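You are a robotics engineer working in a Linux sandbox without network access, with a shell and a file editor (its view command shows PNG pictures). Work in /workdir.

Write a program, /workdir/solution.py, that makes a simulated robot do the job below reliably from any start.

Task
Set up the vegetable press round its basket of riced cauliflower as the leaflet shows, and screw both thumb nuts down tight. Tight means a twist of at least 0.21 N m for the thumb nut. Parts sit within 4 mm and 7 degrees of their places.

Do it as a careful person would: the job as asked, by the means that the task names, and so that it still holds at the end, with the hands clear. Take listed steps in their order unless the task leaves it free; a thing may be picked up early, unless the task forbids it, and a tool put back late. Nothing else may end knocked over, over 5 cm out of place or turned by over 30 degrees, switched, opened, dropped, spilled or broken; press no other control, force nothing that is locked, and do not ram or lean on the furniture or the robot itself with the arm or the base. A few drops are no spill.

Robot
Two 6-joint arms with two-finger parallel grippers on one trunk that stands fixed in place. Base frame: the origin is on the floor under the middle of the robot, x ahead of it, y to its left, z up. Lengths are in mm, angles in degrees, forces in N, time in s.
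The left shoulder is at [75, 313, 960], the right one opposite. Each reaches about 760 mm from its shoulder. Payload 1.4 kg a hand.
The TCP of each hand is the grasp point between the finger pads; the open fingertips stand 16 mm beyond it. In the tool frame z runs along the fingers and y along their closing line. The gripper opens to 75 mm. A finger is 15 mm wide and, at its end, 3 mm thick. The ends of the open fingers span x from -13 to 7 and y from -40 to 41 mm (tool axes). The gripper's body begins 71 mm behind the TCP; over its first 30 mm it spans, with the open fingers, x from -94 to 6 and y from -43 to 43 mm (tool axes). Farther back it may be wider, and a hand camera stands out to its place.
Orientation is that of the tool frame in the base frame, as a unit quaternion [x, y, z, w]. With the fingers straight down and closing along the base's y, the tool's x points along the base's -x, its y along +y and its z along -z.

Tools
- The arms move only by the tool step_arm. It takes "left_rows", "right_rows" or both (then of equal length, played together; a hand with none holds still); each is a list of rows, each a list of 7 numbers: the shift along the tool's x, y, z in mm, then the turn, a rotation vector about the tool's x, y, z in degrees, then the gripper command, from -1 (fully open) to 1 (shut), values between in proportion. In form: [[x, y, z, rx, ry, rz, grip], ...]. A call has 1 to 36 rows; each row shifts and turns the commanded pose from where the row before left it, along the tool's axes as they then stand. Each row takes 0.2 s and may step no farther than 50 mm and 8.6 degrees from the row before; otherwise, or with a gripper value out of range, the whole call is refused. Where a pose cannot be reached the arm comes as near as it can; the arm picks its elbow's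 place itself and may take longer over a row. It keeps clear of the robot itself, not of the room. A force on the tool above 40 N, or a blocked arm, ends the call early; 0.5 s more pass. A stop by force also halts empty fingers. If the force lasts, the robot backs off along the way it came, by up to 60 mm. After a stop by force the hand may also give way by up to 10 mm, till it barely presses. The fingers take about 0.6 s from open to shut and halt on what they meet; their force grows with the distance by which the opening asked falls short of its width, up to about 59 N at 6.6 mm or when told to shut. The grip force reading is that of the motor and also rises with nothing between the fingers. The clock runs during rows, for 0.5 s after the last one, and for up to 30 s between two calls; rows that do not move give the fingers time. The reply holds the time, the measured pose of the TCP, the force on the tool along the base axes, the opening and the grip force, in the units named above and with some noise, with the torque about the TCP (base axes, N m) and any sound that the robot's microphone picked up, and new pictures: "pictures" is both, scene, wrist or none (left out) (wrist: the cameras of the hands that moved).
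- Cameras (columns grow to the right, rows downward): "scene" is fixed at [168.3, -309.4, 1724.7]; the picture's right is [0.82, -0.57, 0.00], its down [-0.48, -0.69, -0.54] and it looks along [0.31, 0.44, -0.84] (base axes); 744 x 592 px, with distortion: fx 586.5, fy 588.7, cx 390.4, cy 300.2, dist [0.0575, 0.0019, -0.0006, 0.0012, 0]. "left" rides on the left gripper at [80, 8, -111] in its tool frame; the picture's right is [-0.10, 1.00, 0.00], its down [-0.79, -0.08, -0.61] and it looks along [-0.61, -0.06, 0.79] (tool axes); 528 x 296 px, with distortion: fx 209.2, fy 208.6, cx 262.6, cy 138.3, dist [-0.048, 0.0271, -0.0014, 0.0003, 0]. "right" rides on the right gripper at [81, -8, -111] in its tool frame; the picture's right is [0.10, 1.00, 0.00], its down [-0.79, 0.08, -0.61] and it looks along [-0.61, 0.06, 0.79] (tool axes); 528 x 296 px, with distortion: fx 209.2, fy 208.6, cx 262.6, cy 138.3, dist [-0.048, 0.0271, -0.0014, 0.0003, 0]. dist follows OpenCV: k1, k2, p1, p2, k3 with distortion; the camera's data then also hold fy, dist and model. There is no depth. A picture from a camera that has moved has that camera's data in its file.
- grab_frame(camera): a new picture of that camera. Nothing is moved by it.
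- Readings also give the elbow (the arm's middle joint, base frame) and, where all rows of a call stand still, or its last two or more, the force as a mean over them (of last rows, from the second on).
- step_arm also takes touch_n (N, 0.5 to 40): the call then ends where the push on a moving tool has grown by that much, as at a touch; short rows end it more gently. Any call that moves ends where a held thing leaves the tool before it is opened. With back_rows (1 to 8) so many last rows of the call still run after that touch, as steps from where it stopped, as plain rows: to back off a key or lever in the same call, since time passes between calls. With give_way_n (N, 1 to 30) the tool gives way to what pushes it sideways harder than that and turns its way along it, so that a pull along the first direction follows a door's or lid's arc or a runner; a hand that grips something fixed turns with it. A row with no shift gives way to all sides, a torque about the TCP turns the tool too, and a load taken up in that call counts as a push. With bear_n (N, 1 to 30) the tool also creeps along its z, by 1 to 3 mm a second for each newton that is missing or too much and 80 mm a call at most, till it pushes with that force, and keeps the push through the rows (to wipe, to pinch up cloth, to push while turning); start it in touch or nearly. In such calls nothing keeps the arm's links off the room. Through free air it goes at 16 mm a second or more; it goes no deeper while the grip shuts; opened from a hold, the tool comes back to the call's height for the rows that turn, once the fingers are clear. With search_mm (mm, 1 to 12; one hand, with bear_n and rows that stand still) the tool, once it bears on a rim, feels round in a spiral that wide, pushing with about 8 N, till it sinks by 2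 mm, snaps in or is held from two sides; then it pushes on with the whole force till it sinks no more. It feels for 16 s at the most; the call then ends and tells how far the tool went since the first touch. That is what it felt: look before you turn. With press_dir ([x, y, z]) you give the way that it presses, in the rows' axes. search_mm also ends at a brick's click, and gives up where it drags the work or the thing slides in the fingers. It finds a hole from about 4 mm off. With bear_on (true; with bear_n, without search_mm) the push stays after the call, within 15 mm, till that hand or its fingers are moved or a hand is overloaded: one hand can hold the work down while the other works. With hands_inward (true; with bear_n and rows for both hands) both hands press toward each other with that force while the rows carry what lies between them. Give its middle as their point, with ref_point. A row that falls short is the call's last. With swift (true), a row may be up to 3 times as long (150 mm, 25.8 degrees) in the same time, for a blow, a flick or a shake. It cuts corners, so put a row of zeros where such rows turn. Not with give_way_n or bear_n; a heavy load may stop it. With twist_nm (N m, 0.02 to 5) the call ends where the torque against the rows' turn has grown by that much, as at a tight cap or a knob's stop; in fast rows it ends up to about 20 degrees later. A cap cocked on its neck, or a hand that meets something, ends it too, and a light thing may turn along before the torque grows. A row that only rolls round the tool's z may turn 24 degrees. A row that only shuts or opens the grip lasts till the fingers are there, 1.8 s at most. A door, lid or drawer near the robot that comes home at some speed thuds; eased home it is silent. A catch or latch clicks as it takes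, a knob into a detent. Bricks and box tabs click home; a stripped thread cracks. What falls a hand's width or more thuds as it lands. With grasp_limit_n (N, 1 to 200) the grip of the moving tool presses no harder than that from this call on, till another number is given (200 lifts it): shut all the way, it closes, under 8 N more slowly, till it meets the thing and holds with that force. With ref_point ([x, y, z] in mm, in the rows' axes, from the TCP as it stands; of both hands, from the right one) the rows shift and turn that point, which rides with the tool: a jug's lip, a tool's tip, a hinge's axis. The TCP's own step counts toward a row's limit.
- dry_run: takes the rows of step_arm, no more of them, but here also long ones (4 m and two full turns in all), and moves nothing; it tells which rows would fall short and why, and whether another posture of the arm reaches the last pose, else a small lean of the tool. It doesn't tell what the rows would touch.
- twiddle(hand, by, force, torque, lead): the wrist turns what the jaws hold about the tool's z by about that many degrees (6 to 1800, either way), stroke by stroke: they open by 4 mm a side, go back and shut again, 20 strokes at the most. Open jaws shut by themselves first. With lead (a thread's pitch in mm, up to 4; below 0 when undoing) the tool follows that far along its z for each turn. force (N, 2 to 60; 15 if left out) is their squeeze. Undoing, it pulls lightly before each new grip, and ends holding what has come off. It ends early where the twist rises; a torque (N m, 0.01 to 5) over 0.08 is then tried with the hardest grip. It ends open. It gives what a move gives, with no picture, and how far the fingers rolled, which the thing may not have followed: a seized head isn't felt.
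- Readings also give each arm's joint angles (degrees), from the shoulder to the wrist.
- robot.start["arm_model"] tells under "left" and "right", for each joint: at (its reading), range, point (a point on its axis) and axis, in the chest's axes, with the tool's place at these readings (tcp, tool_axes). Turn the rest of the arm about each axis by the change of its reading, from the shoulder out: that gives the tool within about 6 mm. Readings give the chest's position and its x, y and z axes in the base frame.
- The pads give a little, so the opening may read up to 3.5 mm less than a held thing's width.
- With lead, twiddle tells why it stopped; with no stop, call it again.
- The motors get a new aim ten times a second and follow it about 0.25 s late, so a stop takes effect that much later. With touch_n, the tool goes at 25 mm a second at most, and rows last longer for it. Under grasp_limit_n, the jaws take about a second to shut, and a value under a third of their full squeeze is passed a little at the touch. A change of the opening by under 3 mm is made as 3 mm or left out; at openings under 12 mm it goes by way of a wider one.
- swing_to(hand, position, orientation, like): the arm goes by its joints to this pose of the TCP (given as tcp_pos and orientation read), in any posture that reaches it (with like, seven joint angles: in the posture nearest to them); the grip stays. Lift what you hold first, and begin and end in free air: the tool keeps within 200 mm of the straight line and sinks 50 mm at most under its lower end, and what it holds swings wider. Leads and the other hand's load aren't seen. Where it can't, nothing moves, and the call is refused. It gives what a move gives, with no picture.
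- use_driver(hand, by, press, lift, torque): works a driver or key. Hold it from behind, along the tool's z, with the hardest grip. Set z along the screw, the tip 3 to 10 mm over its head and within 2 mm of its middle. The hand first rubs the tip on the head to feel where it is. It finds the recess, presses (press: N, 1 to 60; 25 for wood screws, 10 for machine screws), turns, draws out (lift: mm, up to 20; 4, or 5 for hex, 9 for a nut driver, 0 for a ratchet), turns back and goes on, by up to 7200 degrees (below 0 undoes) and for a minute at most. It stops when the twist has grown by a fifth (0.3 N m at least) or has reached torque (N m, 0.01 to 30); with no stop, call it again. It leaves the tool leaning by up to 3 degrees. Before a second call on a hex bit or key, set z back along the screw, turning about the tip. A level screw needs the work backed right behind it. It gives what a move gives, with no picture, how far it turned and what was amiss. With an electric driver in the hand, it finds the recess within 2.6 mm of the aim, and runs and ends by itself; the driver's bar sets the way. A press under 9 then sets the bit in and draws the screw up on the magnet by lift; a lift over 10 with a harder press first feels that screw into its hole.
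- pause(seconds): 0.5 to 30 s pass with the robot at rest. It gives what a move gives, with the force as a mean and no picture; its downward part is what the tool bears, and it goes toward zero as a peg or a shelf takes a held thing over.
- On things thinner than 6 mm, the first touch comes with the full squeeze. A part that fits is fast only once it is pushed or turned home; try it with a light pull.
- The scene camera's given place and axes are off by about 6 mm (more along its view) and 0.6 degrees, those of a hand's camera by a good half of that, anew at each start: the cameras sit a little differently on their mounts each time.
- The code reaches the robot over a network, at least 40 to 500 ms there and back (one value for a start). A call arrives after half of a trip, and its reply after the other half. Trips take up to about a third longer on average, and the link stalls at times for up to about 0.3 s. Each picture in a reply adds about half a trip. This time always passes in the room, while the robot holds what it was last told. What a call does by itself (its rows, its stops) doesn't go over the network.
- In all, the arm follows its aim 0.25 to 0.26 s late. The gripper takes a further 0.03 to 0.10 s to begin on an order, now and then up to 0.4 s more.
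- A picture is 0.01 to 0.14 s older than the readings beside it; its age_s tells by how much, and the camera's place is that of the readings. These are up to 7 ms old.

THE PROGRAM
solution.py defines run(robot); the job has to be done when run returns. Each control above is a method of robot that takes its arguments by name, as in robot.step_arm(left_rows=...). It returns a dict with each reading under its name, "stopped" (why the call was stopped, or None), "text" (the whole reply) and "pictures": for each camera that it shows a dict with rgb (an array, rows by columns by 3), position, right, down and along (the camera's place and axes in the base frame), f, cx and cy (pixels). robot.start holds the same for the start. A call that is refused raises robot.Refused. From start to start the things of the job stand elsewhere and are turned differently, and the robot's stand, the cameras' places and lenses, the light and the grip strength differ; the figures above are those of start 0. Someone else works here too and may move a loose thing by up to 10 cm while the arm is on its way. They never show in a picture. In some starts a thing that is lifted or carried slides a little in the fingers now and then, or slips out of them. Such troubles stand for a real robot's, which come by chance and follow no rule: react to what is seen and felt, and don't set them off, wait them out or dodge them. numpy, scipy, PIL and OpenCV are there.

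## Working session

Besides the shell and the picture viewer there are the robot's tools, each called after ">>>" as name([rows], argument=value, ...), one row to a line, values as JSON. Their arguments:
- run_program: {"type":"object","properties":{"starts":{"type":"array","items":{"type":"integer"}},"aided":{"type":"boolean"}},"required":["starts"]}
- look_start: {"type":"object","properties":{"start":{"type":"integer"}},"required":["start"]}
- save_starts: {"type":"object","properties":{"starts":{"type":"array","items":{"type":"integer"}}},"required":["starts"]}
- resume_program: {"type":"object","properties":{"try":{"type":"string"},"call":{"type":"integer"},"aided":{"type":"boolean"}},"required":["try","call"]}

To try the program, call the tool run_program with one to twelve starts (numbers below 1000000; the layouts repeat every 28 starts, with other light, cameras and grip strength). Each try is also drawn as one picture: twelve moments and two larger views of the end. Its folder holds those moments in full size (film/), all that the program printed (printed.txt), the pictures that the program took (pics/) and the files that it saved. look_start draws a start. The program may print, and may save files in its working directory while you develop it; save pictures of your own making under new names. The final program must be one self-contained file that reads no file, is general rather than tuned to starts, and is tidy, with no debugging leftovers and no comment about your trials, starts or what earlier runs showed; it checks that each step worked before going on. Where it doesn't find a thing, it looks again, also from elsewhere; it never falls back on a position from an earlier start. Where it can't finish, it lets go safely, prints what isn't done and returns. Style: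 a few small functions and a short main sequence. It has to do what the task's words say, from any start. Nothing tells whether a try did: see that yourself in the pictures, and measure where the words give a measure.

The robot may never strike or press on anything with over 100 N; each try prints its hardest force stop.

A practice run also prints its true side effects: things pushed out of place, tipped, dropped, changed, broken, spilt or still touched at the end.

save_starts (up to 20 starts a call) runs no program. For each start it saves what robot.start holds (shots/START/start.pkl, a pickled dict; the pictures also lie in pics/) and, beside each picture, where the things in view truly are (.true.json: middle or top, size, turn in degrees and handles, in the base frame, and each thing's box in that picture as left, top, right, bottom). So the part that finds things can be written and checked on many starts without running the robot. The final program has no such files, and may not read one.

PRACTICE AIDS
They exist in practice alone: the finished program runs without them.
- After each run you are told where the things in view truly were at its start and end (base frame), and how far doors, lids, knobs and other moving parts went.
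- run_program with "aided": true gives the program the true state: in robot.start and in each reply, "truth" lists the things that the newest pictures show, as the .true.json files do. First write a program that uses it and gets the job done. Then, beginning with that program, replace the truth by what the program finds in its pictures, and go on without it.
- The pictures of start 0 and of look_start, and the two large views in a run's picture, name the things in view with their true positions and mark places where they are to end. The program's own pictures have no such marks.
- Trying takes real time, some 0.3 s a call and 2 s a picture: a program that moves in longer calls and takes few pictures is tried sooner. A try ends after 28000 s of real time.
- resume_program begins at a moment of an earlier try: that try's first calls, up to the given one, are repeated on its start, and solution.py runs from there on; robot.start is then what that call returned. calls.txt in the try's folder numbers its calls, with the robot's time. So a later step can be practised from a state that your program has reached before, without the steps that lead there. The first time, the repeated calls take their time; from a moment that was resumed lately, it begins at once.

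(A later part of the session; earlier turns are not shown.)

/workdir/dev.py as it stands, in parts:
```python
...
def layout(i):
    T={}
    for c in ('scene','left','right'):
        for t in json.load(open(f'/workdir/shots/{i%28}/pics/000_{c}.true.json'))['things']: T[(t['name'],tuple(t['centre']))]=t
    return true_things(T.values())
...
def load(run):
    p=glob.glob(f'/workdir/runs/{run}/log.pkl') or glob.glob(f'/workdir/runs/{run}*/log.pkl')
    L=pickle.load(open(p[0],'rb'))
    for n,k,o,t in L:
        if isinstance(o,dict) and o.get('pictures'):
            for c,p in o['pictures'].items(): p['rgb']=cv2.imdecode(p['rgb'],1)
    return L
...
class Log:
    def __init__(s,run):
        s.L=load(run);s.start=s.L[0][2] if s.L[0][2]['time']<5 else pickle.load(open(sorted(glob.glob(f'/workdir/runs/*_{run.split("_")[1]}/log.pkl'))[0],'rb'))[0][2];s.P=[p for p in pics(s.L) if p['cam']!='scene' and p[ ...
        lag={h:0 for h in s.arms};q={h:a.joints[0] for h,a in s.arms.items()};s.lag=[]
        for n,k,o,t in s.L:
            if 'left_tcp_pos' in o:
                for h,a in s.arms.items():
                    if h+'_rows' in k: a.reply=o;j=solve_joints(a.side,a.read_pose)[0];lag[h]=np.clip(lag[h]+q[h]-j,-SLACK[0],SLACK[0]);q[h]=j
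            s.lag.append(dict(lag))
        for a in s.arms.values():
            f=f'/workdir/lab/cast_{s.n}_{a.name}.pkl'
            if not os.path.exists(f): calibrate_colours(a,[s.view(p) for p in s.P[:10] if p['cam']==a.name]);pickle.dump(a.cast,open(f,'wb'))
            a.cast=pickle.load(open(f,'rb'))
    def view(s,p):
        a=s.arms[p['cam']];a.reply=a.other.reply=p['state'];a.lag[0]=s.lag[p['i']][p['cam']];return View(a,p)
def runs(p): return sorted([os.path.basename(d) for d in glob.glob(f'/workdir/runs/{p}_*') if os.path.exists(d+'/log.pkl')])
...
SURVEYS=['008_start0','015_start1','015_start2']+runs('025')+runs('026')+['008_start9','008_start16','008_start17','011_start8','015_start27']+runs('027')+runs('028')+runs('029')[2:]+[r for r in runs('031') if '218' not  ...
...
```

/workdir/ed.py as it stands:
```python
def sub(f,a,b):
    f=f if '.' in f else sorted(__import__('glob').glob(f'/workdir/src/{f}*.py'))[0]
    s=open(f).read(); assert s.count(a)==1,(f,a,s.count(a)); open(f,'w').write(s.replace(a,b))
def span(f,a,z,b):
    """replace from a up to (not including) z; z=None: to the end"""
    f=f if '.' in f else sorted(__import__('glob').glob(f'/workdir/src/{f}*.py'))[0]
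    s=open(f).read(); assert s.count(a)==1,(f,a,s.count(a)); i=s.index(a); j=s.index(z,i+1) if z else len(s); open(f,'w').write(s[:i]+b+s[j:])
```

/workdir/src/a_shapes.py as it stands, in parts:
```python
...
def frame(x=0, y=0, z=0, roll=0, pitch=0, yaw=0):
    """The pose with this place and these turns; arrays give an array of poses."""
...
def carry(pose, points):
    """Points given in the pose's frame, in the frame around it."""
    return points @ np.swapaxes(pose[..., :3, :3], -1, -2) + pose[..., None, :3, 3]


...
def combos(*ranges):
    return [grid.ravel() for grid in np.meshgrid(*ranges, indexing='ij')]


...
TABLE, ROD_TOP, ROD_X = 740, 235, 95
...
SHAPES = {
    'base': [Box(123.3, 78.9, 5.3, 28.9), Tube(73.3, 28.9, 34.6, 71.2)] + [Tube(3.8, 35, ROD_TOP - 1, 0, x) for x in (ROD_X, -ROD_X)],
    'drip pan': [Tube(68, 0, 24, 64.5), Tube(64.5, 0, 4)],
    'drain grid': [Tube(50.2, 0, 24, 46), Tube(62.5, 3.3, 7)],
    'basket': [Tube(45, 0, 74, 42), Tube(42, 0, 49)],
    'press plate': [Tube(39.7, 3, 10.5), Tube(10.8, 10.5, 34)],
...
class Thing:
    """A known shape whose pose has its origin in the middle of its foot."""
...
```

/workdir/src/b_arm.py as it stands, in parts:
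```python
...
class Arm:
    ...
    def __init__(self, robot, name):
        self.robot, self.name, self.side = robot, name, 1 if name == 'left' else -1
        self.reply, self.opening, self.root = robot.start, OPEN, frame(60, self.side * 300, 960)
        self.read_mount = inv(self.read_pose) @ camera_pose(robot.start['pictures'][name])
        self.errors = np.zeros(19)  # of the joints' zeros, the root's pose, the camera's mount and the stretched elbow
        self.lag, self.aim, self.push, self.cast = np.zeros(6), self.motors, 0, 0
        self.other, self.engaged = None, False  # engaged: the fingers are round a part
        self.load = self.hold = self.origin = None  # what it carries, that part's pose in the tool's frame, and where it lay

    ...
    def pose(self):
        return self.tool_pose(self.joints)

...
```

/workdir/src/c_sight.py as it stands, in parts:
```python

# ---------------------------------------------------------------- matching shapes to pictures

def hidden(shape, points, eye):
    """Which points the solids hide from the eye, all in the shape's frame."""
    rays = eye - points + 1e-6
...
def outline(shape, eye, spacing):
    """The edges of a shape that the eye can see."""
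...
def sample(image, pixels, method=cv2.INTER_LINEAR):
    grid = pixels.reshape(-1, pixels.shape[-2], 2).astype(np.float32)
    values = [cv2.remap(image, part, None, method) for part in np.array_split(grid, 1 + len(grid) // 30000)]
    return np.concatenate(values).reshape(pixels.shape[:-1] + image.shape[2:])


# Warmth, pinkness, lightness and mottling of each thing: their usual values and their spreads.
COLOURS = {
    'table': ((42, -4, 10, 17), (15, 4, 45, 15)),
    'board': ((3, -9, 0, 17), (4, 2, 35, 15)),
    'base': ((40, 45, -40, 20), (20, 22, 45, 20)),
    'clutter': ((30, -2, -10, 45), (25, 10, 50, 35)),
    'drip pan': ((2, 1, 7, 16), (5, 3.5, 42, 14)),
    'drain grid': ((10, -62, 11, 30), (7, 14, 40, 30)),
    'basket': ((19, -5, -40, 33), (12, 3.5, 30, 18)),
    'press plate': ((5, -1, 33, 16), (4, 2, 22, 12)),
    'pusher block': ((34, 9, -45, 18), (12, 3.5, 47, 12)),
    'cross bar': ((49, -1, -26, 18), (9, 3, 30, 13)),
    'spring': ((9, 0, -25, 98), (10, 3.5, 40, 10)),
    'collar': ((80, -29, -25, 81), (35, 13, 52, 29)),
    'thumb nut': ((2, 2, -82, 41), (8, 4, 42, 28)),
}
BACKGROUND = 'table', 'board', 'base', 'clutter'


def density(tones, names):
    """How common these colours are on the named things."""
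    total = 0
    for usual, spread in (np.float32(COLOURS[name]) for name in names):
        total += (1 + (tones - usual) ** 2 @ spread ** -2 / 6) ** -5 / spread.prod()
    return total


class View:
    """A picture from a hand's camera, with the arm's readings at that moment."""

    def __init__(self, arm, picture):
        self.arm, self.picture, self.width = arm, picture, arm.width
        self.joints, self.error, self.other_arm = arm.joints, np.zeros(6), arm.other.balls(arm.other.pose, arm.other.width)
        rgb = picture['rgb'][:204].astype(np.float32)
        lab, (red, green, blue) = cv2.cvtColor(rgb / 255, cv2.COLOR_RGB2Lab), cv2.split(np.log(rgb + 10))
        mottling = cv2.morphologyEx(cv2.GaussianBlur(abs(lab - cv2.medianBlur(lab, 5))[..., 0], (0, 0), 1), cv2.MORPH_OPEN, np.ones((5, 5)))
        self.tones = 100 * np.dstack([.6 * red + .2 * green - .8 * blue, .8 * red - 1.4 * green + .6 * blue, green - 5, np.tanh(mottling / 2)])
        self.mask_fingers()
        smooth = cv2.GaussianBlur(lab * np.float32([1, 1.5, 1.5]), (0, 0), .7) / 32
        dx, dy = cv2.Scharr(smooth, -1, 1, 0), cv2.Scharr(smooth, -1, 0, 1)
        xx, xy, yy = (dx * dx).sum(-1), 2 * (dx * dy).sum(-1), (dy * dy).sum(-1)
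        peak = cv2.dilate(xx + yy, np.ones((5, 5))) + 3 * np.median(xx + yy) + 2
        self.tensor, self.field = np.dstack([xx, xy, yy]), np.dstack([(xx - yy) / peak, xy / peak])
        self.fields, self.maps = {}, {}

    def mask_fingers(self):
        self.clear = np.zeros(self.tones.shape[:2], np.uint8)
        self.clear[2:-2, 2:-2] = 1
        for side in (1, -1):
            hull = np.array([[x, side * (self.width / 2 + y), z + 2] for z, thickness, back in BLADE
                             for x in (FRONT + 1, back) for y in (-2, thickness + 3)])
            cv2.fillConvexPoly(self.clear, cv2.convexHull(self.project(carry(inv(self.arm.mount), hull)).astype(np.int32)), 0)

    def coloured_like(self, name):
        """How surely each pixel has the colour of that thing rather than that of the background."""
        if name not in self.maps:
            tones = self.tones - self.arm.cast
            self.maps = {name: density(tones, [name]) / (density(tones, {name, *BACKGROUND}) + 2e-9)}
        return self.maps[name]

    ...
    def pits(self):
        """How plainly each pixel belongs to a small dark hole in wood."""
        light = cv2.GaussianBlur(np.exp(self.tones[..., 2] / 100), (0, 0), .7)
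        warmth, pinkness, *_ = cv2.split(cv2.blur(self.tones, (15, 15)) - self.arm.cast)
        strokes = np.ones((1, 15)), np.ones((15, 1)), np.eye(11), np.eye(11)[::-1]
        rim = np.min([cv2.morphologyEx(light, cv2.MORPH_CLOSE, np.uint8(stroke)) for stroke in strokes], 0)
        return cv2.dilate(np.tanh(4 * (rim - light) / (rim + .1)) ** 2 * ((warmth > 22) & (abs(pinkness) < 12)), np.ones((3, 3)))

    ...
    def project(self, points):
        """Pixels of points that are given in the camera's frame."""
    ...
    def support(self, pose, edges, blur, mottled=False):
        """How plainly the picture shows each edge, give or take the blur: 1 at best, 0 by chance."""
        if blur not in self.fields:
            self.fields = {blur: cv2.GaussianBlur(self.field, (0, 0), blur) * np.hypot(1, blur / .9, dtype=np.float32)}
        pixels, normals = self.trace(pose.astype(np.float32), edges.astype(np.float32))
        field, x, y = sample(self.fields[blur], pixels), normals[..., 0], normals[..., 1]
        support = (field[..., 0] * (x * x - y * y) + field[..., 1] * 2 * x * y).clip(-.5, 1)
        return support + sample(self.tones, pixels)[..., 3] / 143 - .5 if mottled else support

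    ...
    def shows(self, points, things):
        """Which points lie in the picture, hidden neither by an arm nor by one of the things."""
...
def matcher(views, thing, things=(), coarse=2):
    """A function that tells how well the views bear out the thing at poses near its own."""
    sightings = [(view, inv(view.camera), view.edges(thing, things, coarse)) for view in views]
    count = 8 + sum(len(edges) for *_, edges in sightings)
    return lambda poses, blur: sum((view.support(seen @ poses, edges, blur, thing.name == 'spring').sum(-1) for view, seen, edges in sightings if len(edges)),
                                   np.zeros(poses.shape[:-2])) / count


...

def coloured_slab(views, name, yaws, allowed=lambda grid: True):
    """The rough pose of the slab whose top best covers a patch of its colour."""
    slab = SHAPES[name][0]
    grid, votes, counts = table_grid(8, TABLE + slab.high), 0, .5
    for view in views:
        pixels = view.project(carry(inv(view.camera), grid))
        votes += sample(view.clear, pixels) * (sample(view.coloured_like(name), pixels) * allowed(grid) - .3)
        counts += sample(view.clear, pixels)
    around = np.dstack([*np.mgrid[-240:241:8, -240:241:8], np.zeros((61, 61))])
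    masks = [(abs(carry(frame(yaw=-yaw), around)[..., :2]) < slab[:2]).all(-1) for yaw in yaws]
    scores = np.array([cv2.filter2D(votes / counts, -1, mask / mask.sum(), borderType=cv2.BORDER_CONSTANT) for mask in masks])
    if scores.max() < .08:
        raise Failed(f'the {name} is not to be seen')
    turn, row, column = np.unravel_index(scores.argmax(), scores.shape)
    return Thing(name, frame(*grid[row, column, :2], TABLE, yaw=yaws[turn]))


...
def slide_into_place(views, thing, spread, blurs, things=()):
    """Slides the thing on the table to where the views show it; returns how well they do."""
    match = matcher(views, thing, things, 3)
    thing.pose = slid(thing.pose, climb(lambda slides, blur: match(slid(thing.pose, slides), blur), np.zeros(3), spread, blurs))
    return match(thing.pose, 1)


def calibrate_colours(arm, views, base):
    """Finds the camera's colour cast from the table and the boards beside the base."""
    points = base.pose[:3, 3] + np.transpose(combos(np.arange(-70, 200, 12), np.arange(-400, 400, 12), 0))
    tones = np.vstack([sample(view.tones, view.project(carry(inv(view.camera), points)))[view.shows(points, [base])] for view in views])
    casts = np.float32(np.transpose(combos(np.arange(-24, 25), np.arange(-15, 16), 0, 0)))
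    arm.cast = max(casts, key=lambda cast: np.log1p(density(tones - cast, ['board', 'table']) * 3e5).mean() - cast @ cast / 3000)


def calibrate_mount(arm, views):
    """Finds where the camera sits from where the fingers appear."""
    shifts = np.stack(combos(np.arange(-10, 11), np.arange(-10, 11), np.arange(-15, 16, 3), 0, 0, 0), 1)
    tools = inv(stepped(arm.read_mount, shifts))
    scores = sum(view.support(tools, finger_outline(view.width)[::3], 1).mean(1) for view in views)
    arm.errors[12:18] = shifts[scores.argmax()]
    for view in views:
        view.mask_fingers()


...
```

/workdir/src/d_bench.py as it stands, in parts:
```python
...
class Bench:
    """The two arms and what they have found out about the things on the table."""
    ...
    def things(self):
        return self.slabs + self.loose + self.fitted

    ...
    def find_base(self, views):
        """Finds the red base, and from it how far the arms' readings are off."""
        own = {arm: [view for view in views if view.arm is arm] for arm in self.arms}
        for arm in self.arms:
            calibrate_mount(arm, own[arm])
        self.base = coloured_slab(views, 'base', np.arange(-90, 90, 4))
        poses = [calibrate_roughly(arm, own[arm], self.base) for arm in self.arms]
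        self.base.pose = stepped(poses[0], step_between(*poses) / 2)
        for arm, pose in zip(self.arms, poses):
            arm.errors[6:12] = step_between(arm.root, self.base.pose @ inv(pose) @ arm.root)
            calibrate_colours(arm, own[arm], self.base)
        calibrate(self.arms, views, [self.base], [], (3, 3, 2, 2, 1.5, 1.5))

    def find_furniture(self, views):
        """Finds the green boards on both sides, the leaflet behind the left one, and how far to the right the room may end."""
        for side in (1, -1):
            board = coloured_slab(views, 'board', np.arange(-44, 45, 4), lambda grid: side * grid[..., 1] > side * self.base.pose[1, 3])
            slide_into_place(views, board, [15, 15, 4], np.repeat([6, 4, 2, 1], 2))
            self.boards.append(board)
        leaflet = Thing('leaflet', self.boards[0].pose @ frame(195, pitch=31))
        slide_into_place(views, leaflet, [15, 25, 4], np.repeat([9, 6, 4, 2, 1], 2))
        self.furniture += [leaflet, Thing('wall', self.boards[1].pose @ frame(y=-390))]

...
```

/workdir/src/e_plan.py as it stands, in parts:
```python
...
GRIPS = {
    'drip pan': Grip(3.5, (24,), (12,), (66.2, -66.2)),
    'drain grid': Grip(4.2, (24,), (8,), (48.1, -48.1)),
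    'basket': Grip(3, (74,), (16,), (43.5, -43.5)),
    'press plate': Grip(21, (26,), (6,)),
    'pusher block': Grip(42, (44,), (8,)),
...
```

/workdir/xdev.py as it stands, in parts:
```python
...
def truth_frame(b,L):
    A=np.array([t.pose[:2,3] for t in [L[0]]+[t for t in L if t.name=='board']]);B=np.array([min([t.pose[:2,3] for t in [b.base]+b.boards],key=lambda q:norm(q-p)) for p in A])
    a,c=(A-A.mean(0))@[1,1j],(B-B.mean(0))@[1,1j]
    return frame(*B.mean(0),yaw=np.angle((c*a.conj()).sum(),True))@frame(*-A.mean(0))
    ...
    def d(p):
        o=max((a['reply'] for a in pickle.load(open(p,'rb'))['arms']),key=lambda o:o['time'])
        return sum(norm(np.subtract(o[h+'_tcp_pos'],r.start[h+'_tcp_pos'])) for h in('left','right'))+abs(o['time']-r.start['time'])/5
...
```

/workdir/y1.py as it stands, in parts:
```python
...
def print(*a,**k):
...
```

```bash
cd /workdir && cat > w10.py <<'E'
from dev import *
A,B=[pickle.load(open(f'lab/px{i}.pkl','rb')) for i in(0,1)]
for nm,u in (('log',lambda c:np.log(c+10)),('r340',lambda c:np.log((c+20)/(340-c))*.6),('r300',lambda c:np.log((c+20)/(300-c))*.55)):
  print(nm)
  for k in ('table','board','drain grid','press plate','cross bar','pusher block','collar'):
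    X=np.vstack([A[k],B[k]]);G=np.linalg.pinv(np.array([[.6,.2,-.8],[.8,-1.4,.6]]))
    r,g,b=u((X[:,:3]+10)*np.exp(-X[:,4:6]@G.T/100)-10).T;w=100*(.6*r+.2*g-.8*b);p=100*(.8*r-1.4*g+.6*b);m=X[:,:3].max(1);s=f'{k:13}'
    for a,z in zip([30,60,100,140,180,210,230,245,253],[60,100,140,180,210,230,245,253,256]):
        q=(m>=a)&(m<z);s+=f'|{np.nanmedian(w[q]):3.0f} {np.nanmedian(p[q]):3.0f} ±{np.nanstd(w[q]):2.0f} {np.nanstd(p[q]):2.0f}' if q.sum()>20 else '|'+' '*14
    print(s)
E
python3 w10.py 2>/dev/null
```

```text
log
table        | 41  -1 ±20 17| 58  -3 ±16 11| 55  -2 ±12  4| 50  -2 ±12  4| 43  -4 ±11  4| 36  -5 ±11  3| 32  -5 ±10  3| 28  -6 ±11  3| 21  -7 ±12  4
board        | 14 -12 ±10  7|  8 -10 ± 6  3|  4 -10 ± 5  3|  2  -9 ± 4  2|  2  -8 ± 5  2|  1  -8 ± 5  3|  1  -8 ± 5  2|  1  -8 ± 6  3|  3  -7 ± 5  3
drain grid   | 29 -79 ±13 25| 23 -72 ±11 13| 14 -64 ± 7 11| 11 -60 ± 5 10| 10 -55 ± 4 12|  9 -52 ± 3 12|  9 -48 ± 4 11|  8 -41 ± 4 14|  7 -32 ± 3 13
press plate  | 20  -9 ± 5  3| 17  -4 ± 6  3| 15  -2 ± 5  2| 12  -1 ± 4  2|  9  -1 ± 3  1|  7  -1 ± 2  1|  6  -1 ± 2  1|  5  -1 ± 3  1|  3  -2 ± 4  2
cross bar    | 80  -6 ±28  9| 60  -2 ±12  4| 55  -1 ± 7  2| 51  -1 ± 6  2| 48  -2 ± 6  2| 47  -4 ± 7  3| 43  -4 ± 6  3| 43  -4 ± 5  2| 39  -6 ± 6  2
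pusher block | 40   6 ±12  5| 44   7 ±13  4| 38  10 ±11  4| 32   9 ±12  4| 23   7 ±14  3| 17   5 ±13  2| 15   5 ± 6  3|              |              
collar       |122 -44 ±22 18|100 -40 ±28 15| 88 -31 ±25 12| 75 -26 ±25 10| 59 -23 ±26 11| 43 -20 ±25 11| 22 -10 ±22 11| 21 -10 ±20 11| 16 -10 ±17  9
r340
table        | 24   0 ±10 10| 38   1 ±10  7| 42   2 ± 8  3| 44   3 ± 9  4| 46   1 ±10  4| 44  -0 ±11  4| 44  -1 ±11  5| 44  -2 ±13  6| 38  -8 ±16  9
board        |  9  -8 ± 6  4|  6  -8 ± 4  2|  3  -9 ± 4  3|  3 -10 ± 4  3|  3 -11 ± 6  3|  2 -13 ± 7  4|  2 -14 ± 8  5|  3 -16 ± 9  6|  6 -15 ± 9  7
drain grid   | 16 -47 ± 7 13| 15 -49 ± 7  8| 11 -52 ± 5  8| 10 -58 ± 4  9| 11 -63 ± 4 11| 11 -68 ± 4 14| 12 -72 ± 4 14| 13 -69 ± 5 19| 13 -59 ± 4 20
press plate  | 12  -5 ± 3  2| 13  -2 ± 4  2| 13  -2 ± 4  2| 13  -1 ± 4  2| 12  -1 ± 3  2| 11  -1 ± 3  2| 11  -2 ± 4  2| 10  -2 ± 5  3|  6  -3 ± 9  5
cross bar    | 42   0 ±12  4| 39   1 ± 6  2| 41   3 ± 5  2| 45   4 ± 4  2| 48   4 ± 5  2| 53   4 ± 6  3| 54   3 ± 6  4| 57   5 ± 6  4| 56   2 ± 5  4
pusher block | 23   5 ± 7  3| 29   7 ± 7  3| 29  10 ± 7  3| 29  11 ±10  4| 27  11 ±13  4| 25  10 ±13  4| 24  11 ± 8  6|              |              
collar       | 57 -17 ± 9  9| 60 -19 ±12  7| 60 -16 ±14  6| 61 -15 ±16  6| 58 -16 ±20  7| 52 -17 ±23  8| 35 -13 ±23  9| 37 -15 ±23 10| 32 -18 ±22 12
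r300
table        | 22   0 ±10  9| 36   1 ± 9  6| 40   3 ± 8  3| 44   4 ± 9  4| 47   3 ±10  4| 48   2 ±11  5| 51   2 ±12  6| 53   2 ±14  9| 48  -6 ±20 14
board        |  8  -7 ± 6  4|  5  -7 ± 4  2|  3  -9 ± 4  3|  3 -11 ± 4  3|  3 -12 ± 6  4|  2 -15 ± 8  5|  3 -18 ± 9  6|  4 -22 ±12  9|  8 -22 ±12 11
drain grid   | 15 -44 ± 6 12| 14 -46 ± 6  8| 11 -50 ± 5  8| 10 -58 ± 4  9| 11 -66 ± 4 12| 12 -75 ± 4 15| 14 -83 ± 5 16| 16 -85 ± 6 22| 16 -79 ± 5 24
press plate  | 11  -5 ± 2  2| 12  -2 ± 4  2| 13  -1 ± 4  2| 13  -1 ± 4  2| 13  -1 ± 4  2| 13  -1 ± 4  2| 14  -2 ± 5  3| 13  -2 ± 7  4|  9  -4 ±14  9
cross bar    | 39   0 ±11  4| 37   2 ± 6  2| 40   4 ± 4  2| 44   5 ± 4  2| 50   6 ± 5  3| 56   7 ± 7  4| 59   8 ± 7  5| 64  11 ± 7  5| 65   9 ± 6  6
pusher block | 22   4 ± 6  3| 27   6 ± 7  3| 28  10 ± 7  3| 29  12 ±10  4| 28  12 ±13  5| 28  12 ±13  5| 29  14 ± 9  7|              |              
collar       | 53 -15 ± 9  9| 56 -18 ±12  6| 58 -15 ±13  6| 60 -14 ±16  6| 59 -14 ±20  7| 56 -16 ±23  8| 43 -14 ±24  9| 46 -16 ±24 10| 44 -22 ±26 15
```

```bash
cd /workdir && cat d6.py s2.py x13.py xdev.py rec.py
```

```text
from dev import *
n=sys.argv[2]
for run in SURVEYS[int(sys.argv[1])::2]:
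    b,V,T=surveyed(run);t0=time.time();u=[t for t in T if t.name==n][0];b.loose=[t for t in T if t is not u];TH=b.things+b.furniture[:2]
    w=Thing(n,u.pose);best=max((refine(V,w2:=Thing(n,u.pose@frame(pitch=p)),TH,np.array([4,4,3,3,3,2]),[4,3,2,1]),i,w2) for i,p in enumerate((0,-2*lean(u.pose))))[2]
    mid=best.pose@frame(z=u.height/2);ts=likeness(V,n,mid[None],TH,1)[0]
    H=np.array([sample(v.lab,v.project(carry(inv(v.camera)@mid,templates(n)[1][:1,:8])))[0] for v in V if v.shows(carry(mid,templates(n)[1][0,:8]),TH).all()]).reshape(-1,4)
    t0=time.time();sc,P=spot(V,n,b.places,b.slabs,TH);t1=time.time()-t0
    far=b.places[best.distance(b.places)>30];f,_=spot(V,n,far,b.slabs,TH+[best])
    print(run[9:],f'true {ts:.2f} found {sc:.2f} e {norm(Thing(n,P).middle-u.middle):.0f} false {f:.2f}',len(H)//8,np.median(H,0).round() if len(H) else '',round(t1),flush=True)
from dev import *
def inspections(run,only=None):
    b,g=run_bench(run);N=notes(g,'inspect');L=layout(g.n);M=truth_frame(b,L);T=[Thing(t.name,M@t.pose) for t in L if t.name in GRIPS]
    for k1,k2 in zip(N[::2],N[1::2]):
        n=k1['items'][0][0]
        if only and n not in only: continue
        V=[g.view(g.at[k['call']]) for k in(k1,k2)];p=Thing(n,V[0].camera@k1['items'][0][1])
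        t=min((t for t in T if t.name==n),key=lambda t:norm(t.middle-p.middle))
        yield b,k1['call'],V,p,t,[u for u in T if u is not t]
if __name__=='__main__':
  rng=np.random.default_rng(0)
  for run in ["028_start25"]:
    for b,c,V,p,t,O in inspections(run,['spring']):
        s=f'{run[9:]:3}{c:5} e{norm(t.middle-p.middle):4.0f} lean {lean(t.pose):3.0f}'
        if norm(t.middle-p.middle)>25 and rng.random()<.7: continue
        for r,w in ((2,0),(2,.6),(4,.6),(4,1)):
            import dev;dev.MW=w
            SHAPES['spring']=[Tube(8.5,0,36,5.7,0,r)];templates.cache_clear();R=[];ms=[]
            for dz in (-7,-3,0,3,7):
                q=Thing("spring",(frame(*(t.middle-p.middle))@p.pose if norm(t.middle-p.middle)<25 else p.pose)@frame(z=dz));refine(V,q,b.slabs,LOOSE_SPREAD,(4,3,2,1));ms.append(refine(V,q,b.slabs,LOOSE_SPREAD/2,(2,1,1)));R.append((q.middle-t.middle)@t.pose[:3,2])
            lk=likeness(V,'spring',q.pose[None]@frame(z=18),b.slabs,1)[0]
            s+=f' | {np.mean(R):5.1f}~{np.std(R):3.1f} m{np.mean(ms):.2f} l{lk:.2f}' if norm(t.middle-p.middle)<25 else f' |           m{np.mean(ms):.2f} l{lk:.2f}'
        print(s,flush=True)
def main(r):
    b=Bench(r);b.survey();checkpoint(b,'survey');L=layout(which(b));M=truth_frame(b,L);n=0
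    for t in L:
        if t.name in PAIRED and t.raw['tilt']>5:
            c=(M@[*t.raw['centre'],1])[:3]
            for k in range(3):
                arm,views=b.nearer_arm(c),[];calls=[]
                for _ in range(3): views.append(b.watch(arm,c,172,views));calls.append(len(r.log)-1)
                r.note(shot='set',calls=calls,name=t.name,centre=c,tilt=t.raw['tilt'],yaw=t.raw['yaw'])
import pickle, time
np.set_printoptions(suppress=True,linewidth=200,precision=2)
NAMES={'press base':'base','press basket':'basket','spring collar':'collar','parts board':'board','press leaflet':'leaflet'}
def true_things(lst):
    out=[]
    for t in lst:
        n=NAMES.get(t['name'],t['name'])
        T=frame(*t['centre'],yaw=t['yaw'],pitch=t['tilt'])@frame(z=-t['size'][2]/2)
        if n=='board': T=T@frame(yaw=90)
        if n=='leaflet': T=frame(*t['centre'][:2],740,yaw=t['yaw']+90)@frame(-95,pitch=31)
        if n in('base','board'): T[2,3]=740
        elif t['tilt']==0: T[2,3]=t['foot_top_z'][0]
        th=Thing(n,T);th.raw=t;out.append(th)
    return out
def layout(i):
    import json
    T={}
    for c in ('scene','left','right'):
        for t in json.load(open(f'/workdir/shots/{i%28}/pics/000_{c}.true.json'))['things']: T[(t['name'],tuple(t['centre']))]=t
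    return true_things(T.values())
def say(a,t=''):
    o=a.reply
    print(f'[{a.robot.calls}]',t,a.name[0],a.pose[:3,3].round(1),o[a.name+'_wrist_force'],o[a.name+'_wrist_torque'],o[a.name+'_width'],o[a.name+'_gripper_force'],(o['stopped'] or '').split(':')[-1][:40],[l for l in o['text'].split('\n') if l and not l.startswith(('left','right','chest','time','stop'))] or '')
def run(robot):
    r=Rec(robot)
    try: main(r)
    finally: r.save()
def which(r):
    return min(range(28),key=lambda i:norm(layout(i)[0].pose[:2,3]-r.base.pose[:2,3])+sum(min(norm(t.pose[:2,3]-b.pose[:2,3]) for b in r.boards) for t in layout(i) if t.name=='board'))
def truth_frame(b,L):
    A=np.array([t.pose[:2,3] for t in [L[0]]+[t for t in L if t.name=='board']]);B=np.array([min([t.pose[:2,3] for t in [b.base]+b.boards],key=lambda q:norm(q-p)) for p in A])
    a,c=(A-A.mean(0))@[1,1j],(B-B.mean(0))@[1,1j]
    return frame(*B.mean(0),yaw=np.angle((c*a.conj()).sum(),True))@frame(*-A.mean(0))
def seed(b,n):
    L=layout(n);M=truth_frame(b,L);b.loose=[Thing(t.name,M@t.pose) for t in L if t.name in GRIPS]
def checkpoint(b,tag):
    r=b.arms[0].robot;keep=[a.reply for a in b.arms]
    for a in b.arms: a.robot=None;a.reply={k:v for k,v in a.reply.items() if k!='pictures'}
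    things=lambda L:[(t.name,t.pose) for t in L]
    S=dict(calls=r.calls,arms=[{k:v for k,v in a.__dict__.items() if k not in('other','load','robot')} for a in b.arms],loads=[b.loose.index(a.load) if a.load else None for a in b.arms],base=b.base.pose,**{k:things(getattr(b,k)) for k in('furniture','boards','loose','fitted')})
    for a,k in zip(b.arms,keep): a.robot=r;a.reply=k
    os.makedirs('ck',exist_ok=True);pickle.dump(S,open(f'ck/{r.calls}.pkl','wb'));print('CK',r.calls,tag)
def restore(r,path):
    S=pickle.load(open(path,'rb'));b=Bench.__new__(Bench);b.arms=(Arm.__new__(Arm),Arm.__new__(Arm));b.rng=np.random.default_rng(0);b.base=Thing('base',S['base'])
    for k in('furniture','boards','loose','fitted'): setattr(b,k,[Thing(*t) for t in S[k]])
    for a,o,d,l in zip(b.arms,b.arms[::-1],S['arms'],S['loads']): a.push=0;a.engaged=False;a.origin=None;a.__dict__.update(d,robot=r,other=o,load=None if l is None else b.loose[l]);a.errors=np.r_[a.errors,0][:19]
    if r is not None: r.calls=S['calls']
    return b
def resumed(r):
    """the checkpoint whose readings are those of robot.start"""
    import glob
    if r.start['time']<5: return None
    def d(p):
        o=max((a['reply'] for a in pickle.load(open(p,'rb'))['arms']),key=lambda o:o['time'])
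        return sum(norm(np.subtract(o[h+'_tcp_pos'],r.start[h+'_tcp_pos'])) for h in('left','right'))+abs(o['time']-r.start['time'])/5
    p=min(glob.glob('/workdir/runs/*/ck/*.pkl'),key=d);print('resumed',p[14:],round(d(p),1));return restore(r,p)
import pickle, time as _time, cv2 as _cv2
LIMIT=1500
class Rec:
    def __init__(s, robot):
        s.r=robot; s.start=robot.start; s.Refused=robot.Refused; s.log=[('start',{},s._pack(robot.start),_time.time())]; s.calls=0
    def _pack(s,o):
        if not isinstance(o,dict): return o
        o=dict(o)
        if o.get('pictures'):
            o['pictures']={c:{**p,'rgb':_cv2.imencode('.png',p['rgb'][:210])[1]} for c,p in o['pictures'].items()}
        return o
    def __getattr__(s,n):
        f=getattr(s.r,n)
        def g(**k):
            if s.calls>LIMIT: raise SystemExit('LIMIT')
            o=f(**k); s.calls+=1; s.log.append((n,k,s._pack(o),_time.time())); return o
        return g
    def note(s,**k): s.log.append(('note',k,{},_time.time()))
    def save(s): pickle.dump(s.log,open('log.pkl','wb'))
```

```bash
cd /workdir && cat > w4.py <<'E'
from dev import *
from scipy.optimize import minimize
A,B=[pickle.load(open(f'lab/px{i}.pkl','rb')) for i in(0,1)];rng=np.random.default_rng(0);D={}
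G=np.linalg.pinv(np.array([[.6,.2,-.8],[.8,-1.4,.6]]))
for k in A:
    X=np.vstack([A[k],B[k]]);X=X[rng.permutation(len(X))[:{'table':14000,'board':14000,'base':2000}.get(k,4000)]]
    c=((X[:,:3]+10)*np.exp(-(X[:,4:6]+rng.normal(0,1,(len(X),2)))@G.T/100)-10).clip(0)
    c=np.c_[c,X[:,3]*2.55]
    u=np.log((c+15)/(370-c))*65 if sys.argv[1]=='r' else np.log(c+10)*100-500
    D[k]=u@np.array([[.6,.2,-.8,0],[.8,-1.4,.6,0],[0,1,0,0],[0,0,0,1]]).T
    if sys.argv[2]=='lin': D[k][:,3]=X[:,3]
bgn=['table','board','base'];names=[k for k in D if k not in bgn]
st=lambda k:np.r_[np.median(D[k],0),np.log((np.percentile(D[k],84,0)-np.percentile(D[k],16,0))/2)]
D['any']=np.vstack([D[k][:4000] for k in D]);P=np.array([st(k) for k in names+bgn+['any']]);D['bg']=np.vstack([D[k] for k in bgn])
n=len(names);X=np.vstack([D['bg']]+[D[k] for k in names]);lab=np.repeat(np.arange(-1,n),[len(D['bg'])]+[len(D[k]) for k in names])
S0=np.c_[np.exp(P[:,4:]),np.ones((len(P),4))];S0[n:-1]*=.2;P0=P.copy()
def f(z,report=False):
    P=P0+z.reshape(-1,8)*S0;U=(X[:,None]-P[:,:4])/np.exp(P[:,4:]);q=1+(U**2).sum(-1)/6;d=q**-5*np.exp(-P[:,4:].sum(1));b=d[:,n:].sum(1,keepdims=True);p=d[:,:n]/(d[:,:n]+b)
    y=lab[:,None]==np.arange(n);w=y/4000+(lab[:,None]<0)*3/30000+(~y&(lab[:,None]>=0))*.05/4000
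    if report:
        for i,k in enumerate(names): print(f'{k:13}',P[i,:4].round(),np.exp(P[i,4:]).round(1),'in %.2f bg %.3f'%(p[y[:,i],i].mean(),p[lab<0,i].mean()),'others',np.array([p[lab==j,i].mean() for j in range(n)]))
        for i,k in enumerate(bgn+['any']): print(k,P[n+i,:4].round(),np.exp(P[n+i,4:]).round(1))
    g=2*w*(p-y)*p*(1-p);G=np.c_[g,-g.sum(1,keepdims=True)*d[:,n:]/b];k=10/6/q[...,None]
    grad=np.c_[(G[...,None]*k*U/np.exp(P[:,4:])).sum(0),(G[...,None]*(k*U*U-1)).sum(0)]
    return (w*(p-y)**2).sum()+.01*z@z,(grad*S0).ravel()+.02*z
r=minimize(f,np.zeros(P.size),jac=True,method='L-BFGS-B',options=dict(maxiter=60));print(sys.argv[1:],f(0*r.x)[0],r.fun);f(r.x,len(sys.argv)>3)
E
(python3 w4.py l lin; python3 w4.py r lin) > o0.txt & python3 w4.py r log 1 > o1.txt; wait; cat o0.txt o1.txt
```

```text
['l', 'lin'] 1.8289524106711126 1.5883862981408163
['r', 'lin'] 1.6991676199375791 1.5171761335897573
['r', 'log', '1'] 1.678189633015089 1.5067998362699933
drip pan      [   3.   -0.  -31. -107.] [ 5.5  4.7 37.3 52.1] in 0.67 bg 0.055 others [0.67 0.   0.29 0.66 0.08 0.   0.27 0.03 0.59]
drain grid    [ 12. -56. -30. -26.] [ 6.8 12.1 33.7 63.3] in 0.98 bg 0.003 others [0.   0.98 0.01 0.01 0.   0.   0.01 0.03 0.01]
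basket        [ 20.  -4. -60. -74.] [ 9.4  3.6 19.9 35.6] in 0.73 bg 0.062 others [0.31 0.   0.73 0.18 0.24 0.14 0.24 0.13 0.4 ]
press plate   [  10.   -1.   28. -106.] [ 4.4  2.5 29.3 40.2] in 0.87 bg 0.036 others [0.47 0.   0.16 0.87 0.03 0.   0.16 0.04 0.1 ]
pusher block  [  28.   10.  -88. -104.] [10.3  3.8 39.3 49.6] in 0.83 bg 0.032 others [0.09 0.   0.15 0.06 0.83 0.19 0.09 0.02 0.24]
cross bar     [  48.    4.  -62. -106.] [ 6.   2.9 40.4 44.3] in 0.73 bg 0.120 others [0.   0.   0.1  0.   0.38 0.73 0.02 0.03 0.03]
spring        [ 11.   1. -51.  51.] [ 6.2  2.4 23.8 18.3] in 0.93 bg 0.012 others [0.07 0.   0.08 0.05 0.03 0.01 0.93 0.07 0.38]
collar        [ 58. -16. -36.  46.] [28.7  7.4 65.6 46.1] in 0.92 bg 0.013 others [0.01 0.09 0.05 0.02 0.02 0.03 0.13 0.92 0.06]
thumb nut     [   2.    2. -100.  -28.] [ 8.1  3.1 37.9 52.3] in 0.85 bg 0.014 others [0.34 0.   0.27 0.16 0.16 0.01 0.59 0.02 0.85]
table [  45.    0.   -6. -107.] [10.5  4.  33.9 32.5]
board [   3.  -10.  -19. -117.] [ 3.   2.5 23.8 33.4]
base [  41.   44.  -69. -102.] [16.7 16.7 40.8 54.4]
any [  5.  -2. -47. -85.] [ 16.9  14.7  44.2 134.6]
```

```bash
cd /workdir && cat > /tmp/e.py <<'E'
from ed import *
span('c_si','# Warmth, pinkness','class View','''# Warmth, pinkness, lightness and mottling of each thing: their usual values and their spreads.
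TONES = np.float32([[39, 13, -52, 0], [52, -91, 39, 0], [0, 65, 0, 0], [0, 0, 0, 65]]).T
COLOURS = {
    'table': ((45, 0, -6, -107), (11, 4, 38, 33)),
    'board': ((3, -10, -15, -117), (3.5, 2.7, 30, 33)),
    'base': ((41, 44, -69, -102), (17, 17, 41, 54)),
    'clutter': ((14, -2, -40, -80), (20, 14, 46, 120)),
    'drain grid': ((12, -56, -30, -26), (7, 12, 34, 63)),
    'drip pan': ((3, 0, -20, -107), (5.5, 4.7, 45, 52)),
    'basket': ((20, -4, -60, -74), (9.5, 3.6, 24, 36)),
    'press plate': ((10, -1, 28, -106), (4.4, 2.5, 30, 40)),
    'pusher block': ((28, 10, -88, -104), (10, 3.8, 40, 50)),
    'cross bar': ((48, 4, -62, -106), (6, 3, 40, 44)),
    'spring': ((11, 1, -51, 51), (7, 2.8, 28, 20)),
    'collar': ((58, -16, -36, 46), (27, 7.4, 65, 46)),
    'thumb nut': ((2, 2, -100, -28), (8, 3.3, 38, 52)),
}
BACKGROUND = 'table', 'board', 'base', 'clutter', 'drain grid'


def tones_of(colours):
    """Turns red, green, blue and mottling into measures that change little with the light."""
    return np.log((colours + 15) / (370 - colours)) @ TONES


def density(tones, names):
    """How common these tones are on the named things."""
    total = 0
    for usual, spread in (np.float32(COLOURS[name]) for name in names):
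        total += (1 + (tones - usual) ** 2 @ spread ** -2 / 6) ** -5 / spread.prod()
    return total


''')
span('c_si',"        rgb = picture['rgb']","        self.mask_fingers()\n        smooth",'''        rgb = picture['rgb'][:204]
        lab = cv2.cvtColor(np.float32(rgb) / 255, cv2.COLOR_RGB2Lab)
        mottling = cv2.morphologyEx(cv2.GaussianBlur(abs(lab - cv2.medianBlur(lab, 5))[..., 0], (0, 0), 1), cv2.MORPH_OPEN, np.ones((5, 5)))
        self.colours = np.dstack([rgb, 255 * np.tanh(mottling / 2)]).astype(np.uint8)
''')
sub('c_si','np.zeros(self.tones.shape','np.zeros(self.colours.shape')
sub('c_si','tones = self.tones - self.arm.cast','tones = tones_of(self.colours * self.arm.balance)')
sub('c_si','+ 2e-9)}','+ 1e-9)}')
sub('c_si',"np.exp(self.tones[..., 2] / 100)","np.float32(self.colours[..., 1])")
sub('c_si',"cv2.blur(self.tones, (15, 15)) - self.arm.cast","tones_of(cv2.blur(self.colours, (15, 15)) * self.arm.balance)")
sub('c_si',"(rim + .1)) ** 2 * ((warmth > 22) & (abs(pinkness) < 12))","(rim + 25)) ** 2 * ((warmth > 20) & (abs(pinkness - 2) < 12))")
sub('c_si',"sample(self.tones, pixels)[..., 3] / 143","sample(self.colours, pixels)[..., 3] / 365")
span('c_si','    """Finds the camera\'s colour cast','def calibrate_mount','''    """Finds the camera's white balance from the table and the boards beside the base."""
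    points = base.pose[:3, 3] + np.transpose(combos(np.arange(-70, 200, 12), np.arange(-400, 400, 12), 0))
    colours = np.vstack([sample(view.colours, view.project(carry(inv(view.camera), points)))[view.shows(points, [base])] for view in views])
    casts = np.float32(np.transpose(combos(np.arange(-20, 21), 0, np.arange(-20, 21), 0))) / 100
    odds = [np.log1p(density(tones_of(colours * np.exp(cast)), ['board', 'table']) * 5e5).mean() - 3 * cast @ cast for cast in casts]
    arm.balance = np.exp(casts[np.argmax(odds)])


''')
sub('b','self.push, self.cast = np.zeros(6), self.motors, 0, 0','self.push, self.balance = np.zeros(6), self.motors, 0, np.ones(4, np.float32)')
span('dev.py',"        for a in s.arms.values():\n            f=","    def view(s,p)",'''        for a in s.arms.values():
            f=f'/workdir/lab/bal_{s.n}_{a.name}.pkl'
            if os.path.exists(f): a.balance=pickle.load(open(f,'rb'))
''')
sub('xdev.py','a.push=0;','a.balance=np.ones(4,np.float32);a.push=0;')
E
PYTHONPATH=. python3 /tmp/e.py; rm lab/cast*; cat > w6.py <<'E'
from dev import *
import dev
E=[]
for run in (SURVEYS+['031_start218']+runs('007')+runs('030'))[int(sys.argv[1])::2]:
    g=Log(run);V=[g.view(p) for p in g.P[:10]];b=Bench(g);b.arms=list(g.arms.values());L=layout(g.n)
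    for a in b.arms: a.balance=np.ones(4,np.float32)
    try: b.find_base(V);b.find_furniture(V)
    except Failed as e: print(run,e);continue
    M=truth_frame(b,L);e=[min(norm((M@t.pose-s.pose)[:2,3]) for t in L if t.name==s.name) for s in b.slabs]+[matcher(V,s,b.slabs)(s.pose,1) for s in b.slabs];E.append(np.r_[e[3:],b.arms[0].balance[::2],b.arms[1].balance[::2]])
    if max(e[:3])>8 and max(e[:3])<400 or min(e[3:])<.25: print(run,np.array(e))
    for a in b.arms: pickle.dump(a.balance,open(f'/workdir/lab/bal_{g.n}_{a.name}.pkl','wb'))
print(np.percentile(E,[0,10,50,90,100],0))
E
python3 w6.py 0 > o0.txt & python3 w6.py 1 > o1.txt; wait; cat o0.txt o1.txt
```

```text
[[0.54 0.53 0.58 0.94 0.9  0.94 0.91]
 [0.56 0.56 0.64 0.95 0.94 0.96 0.94]
 [0.58 0.63 0.7  1.01 1.   1.   1.  ]
 [0.59 0.68 0.79 1.05 1.03 1.03 1.03]
 [0.6  0.75 0.85 1.08 1.06 1.05 1.06]]
031_start218 [24.01 44.83 22.61  0.57  0.05  0.6 ]
[[0.55 0.05 0.59 0.93 0.9  0.93 0.9 ]
 [0.56 0.58 0.63 0.97 0.93 0.96 0.94]
 [0.58 0.65 0.69 1.01 0.99 1.   0.97]
 [0.6  0.7  0.78 1.04 1.01 1.05 1.01]
 [0.62 0.73 0.84 1.08 1.02 1.07 1.04]]
```

```bash
cd /workdir && cat > /tmp/e.py <<'E'
from ed import *
sub('c_si','''def coloured_slab(views, name, yaws, allowed=lambda grid: True):
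    """The rough pose of the slab whose top best covers a patch of its colour."""''','''def slab_poses(views, name, yaws, allowed=lambda grid: True):
    """The poses in which the top of a slab covers a patch of its colour, the best first."""''')
span('c_si','    turn, row, column = np.unravel_index(scores.argmax()','\n\n\n# ------','''    turn, row, column = np.unravel_index(np.argsort(-scores, None)[:min((scores > .6 * scores.max()).sum(), 20000)], scores.shape)
    return frame(*grid[row, column, :2].T, TABLE, yaw=yaws[turn])''')
sub('d',"self.base = coloured_slab(views, 'base', np.arange(-90, 90, 4))","self.base = Thing('base', slab_poses(views, 'base', np.arange(-90, 90, 4))[0])")
span('d',"            board = coloured_slab(","            self.boards.append",'''            poses = slab_poses(views, 'board', np.arange(-44, 45, 4), lambda grid: side * grid[..., 1] > side * self.base.pose[1, 3])
            edges = outline(SHAPES['board'], np.array([0, 0, 300]), 25)
            board = Thing('board', poses[sum(view.support(inv(view.camera) @ poses, edges, 3).sum(1) for view in views).argmax()])
            slide_into_place(views, board, [8, 8, 3], np.repeat([4, 2, 1], 2))
''')
E
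PYTHONPATH=. python3 /tmp/e.py; sed -i 's/for run in (SURVEYS+.*/for run in (SURVEYS[::3]+["031_start218","031_start196","008_start16"])[int(sys.argv[1])::2]:/' w6.py
python3 w6.py 0 > o0.txt & python3 w6.py 1 > o1.txt; wait; cat o0.txt o1.txt
```

```text
025_start155 [16.04  8.85  7.38  0.6   0.46  0.7 ]
027_start6 [9.5  4.82 4.83 0.58 0.56 0.83]
[[0.56 0.46 0.59 0.93 0.93 0.94 0.93]
 [0.56 0.53 0.6  0.97 0.95 0.96 0.97]
 [0.57 0.6  0.73 1.01 1.01 0.98 1.01]
 [0.59 0.65 0.8  1.03 1.02 1.01 1.03]
 [0.6  0.66 0.83 1.05 1.02 1.03 1.04]]
[[0.57 0.62 0.67 0.97 0.93 0.95 0.95]
 [0.58 0.62 0.67 0.98 0.96 0.97 0.97]
 [0.58 0.67 0.73 1.01 0.99 1.   0.98]
 [0.59 0.72 0.78 1.05 1.01 1.05 1.  ]
 [0.59 0.73 0.79 1.08 1.02 1.07 1.  ]]
```

```bash
cd /workdir && cat > /tmp/e.py <<'E'
from ed import *
span('d',"            board = Thing('board', poses","        leaflet = Thing(",'''            supports = sum(view.support(inv(view.camera) @ poses, edges, 3).sum(1) for view in views)
            boards = Thing('board', poses[0]), Thing('board', poses[supports.argmax()])
            self.boards.append(max(boards, key=lambda board: slide_into_place(views, board, [15, 15, 4], np.repeat([6, 4, 2, 1], 2))))
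''')
E
PYTHONPATH=. python3 /tmp/e.py; python3 w6.py 0 > o0.txt & python3 w6.py 1 > o1.txt; wait; cat o0.txt o1.txt; python3 - <<'E'
import sys;sys.path.insert(0,'/workdir')
from dev import *
for n in GRIPS:
    print(n,sorted([(round(t.raw['tilt']),i,round(t.raw['foot_top_z'][0]-740)) for i in range(28) for t in layout(i) if t.name==n and (t.raw['tilt']>0 or round(t.raw['foot_top_z'][0]-740) not in (0,8))]))
E
```

```text
[[0.56 0.53 0.59 0.93 0.93 0.94 0.93]
 [0.56 0.56 0.6  0.97 0.95 0.96 0.97]
 [0.57 0.6  0.73 1.01 1.01 0.98 1.01]
 [0.59 0.65 0.8  1.03 1.02 1.01 1.03]
 [0.6  0.66 0.83 1.05 1.02 1.03 1.04]]
[[0.57 0.62 0.67 0.97 0.93 0.95 0.95]
 [0.58 0.62 0.67 0.98 0.96 0.97 0.97]
 [0.58 0.67 0.73 1.01 0.99 1.   0.98]
 [0.59 0.72 0.78 1.05 1.01 1.05 1.  ]
 [0.59 0.73 0.79 1.08 1.02 1.07 1.  ]]
drip pan []
drain grid [(6, 21, -1), (6, 27, -3), (7, 12, -3), (7, 13, 0), (8, 25, -3)]
basket [(7, 7, -1), (7, 15, -1), (8, 4, -3), (10, 21, -2)]
press plate []
pusher block []
cross bar [(3, 1, 0), (3, 9, 0), (4, 2, 0), (4, 12, 0), (4, 14, 0), (5, 6, 0), (5, 7, 0), (5, 17, 0), (6, 0, 0), (8, 13, 0), (9, 25, 0), (12, 24, 0), (14, 16, 0), (14, 26, 0)]
spring [(90, 13, -3), (90, 15, -3), (90, 18, 0), (90, 19, 0), (90, 20, 0), (90, 22, -3), (90, 25, 0)]
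collar [(20, 12, -1), (22, 27, -1), (23, 18, -1), (23, 26, -1), (25, 5, -1), (25, 20, 0), (27, 7, 0), (28, 19, 0), (29, 9, -1), (33, 0, -1), (33, 4, -2), (34, 1, 0), (38, 15, -3)]
thumb nut [(3, 9, -1), (46, 0, -9), (46, 13, -5), (46, 17, -5), (46, 19, -5), (46, 22, -5), (46, 27, -5), (47, 25, -9), (90, 3, 0), (90, 5, 0), (90, 7, 0), (90, 18, -6), (90, 23, -6), (90, 24, -6)]
```

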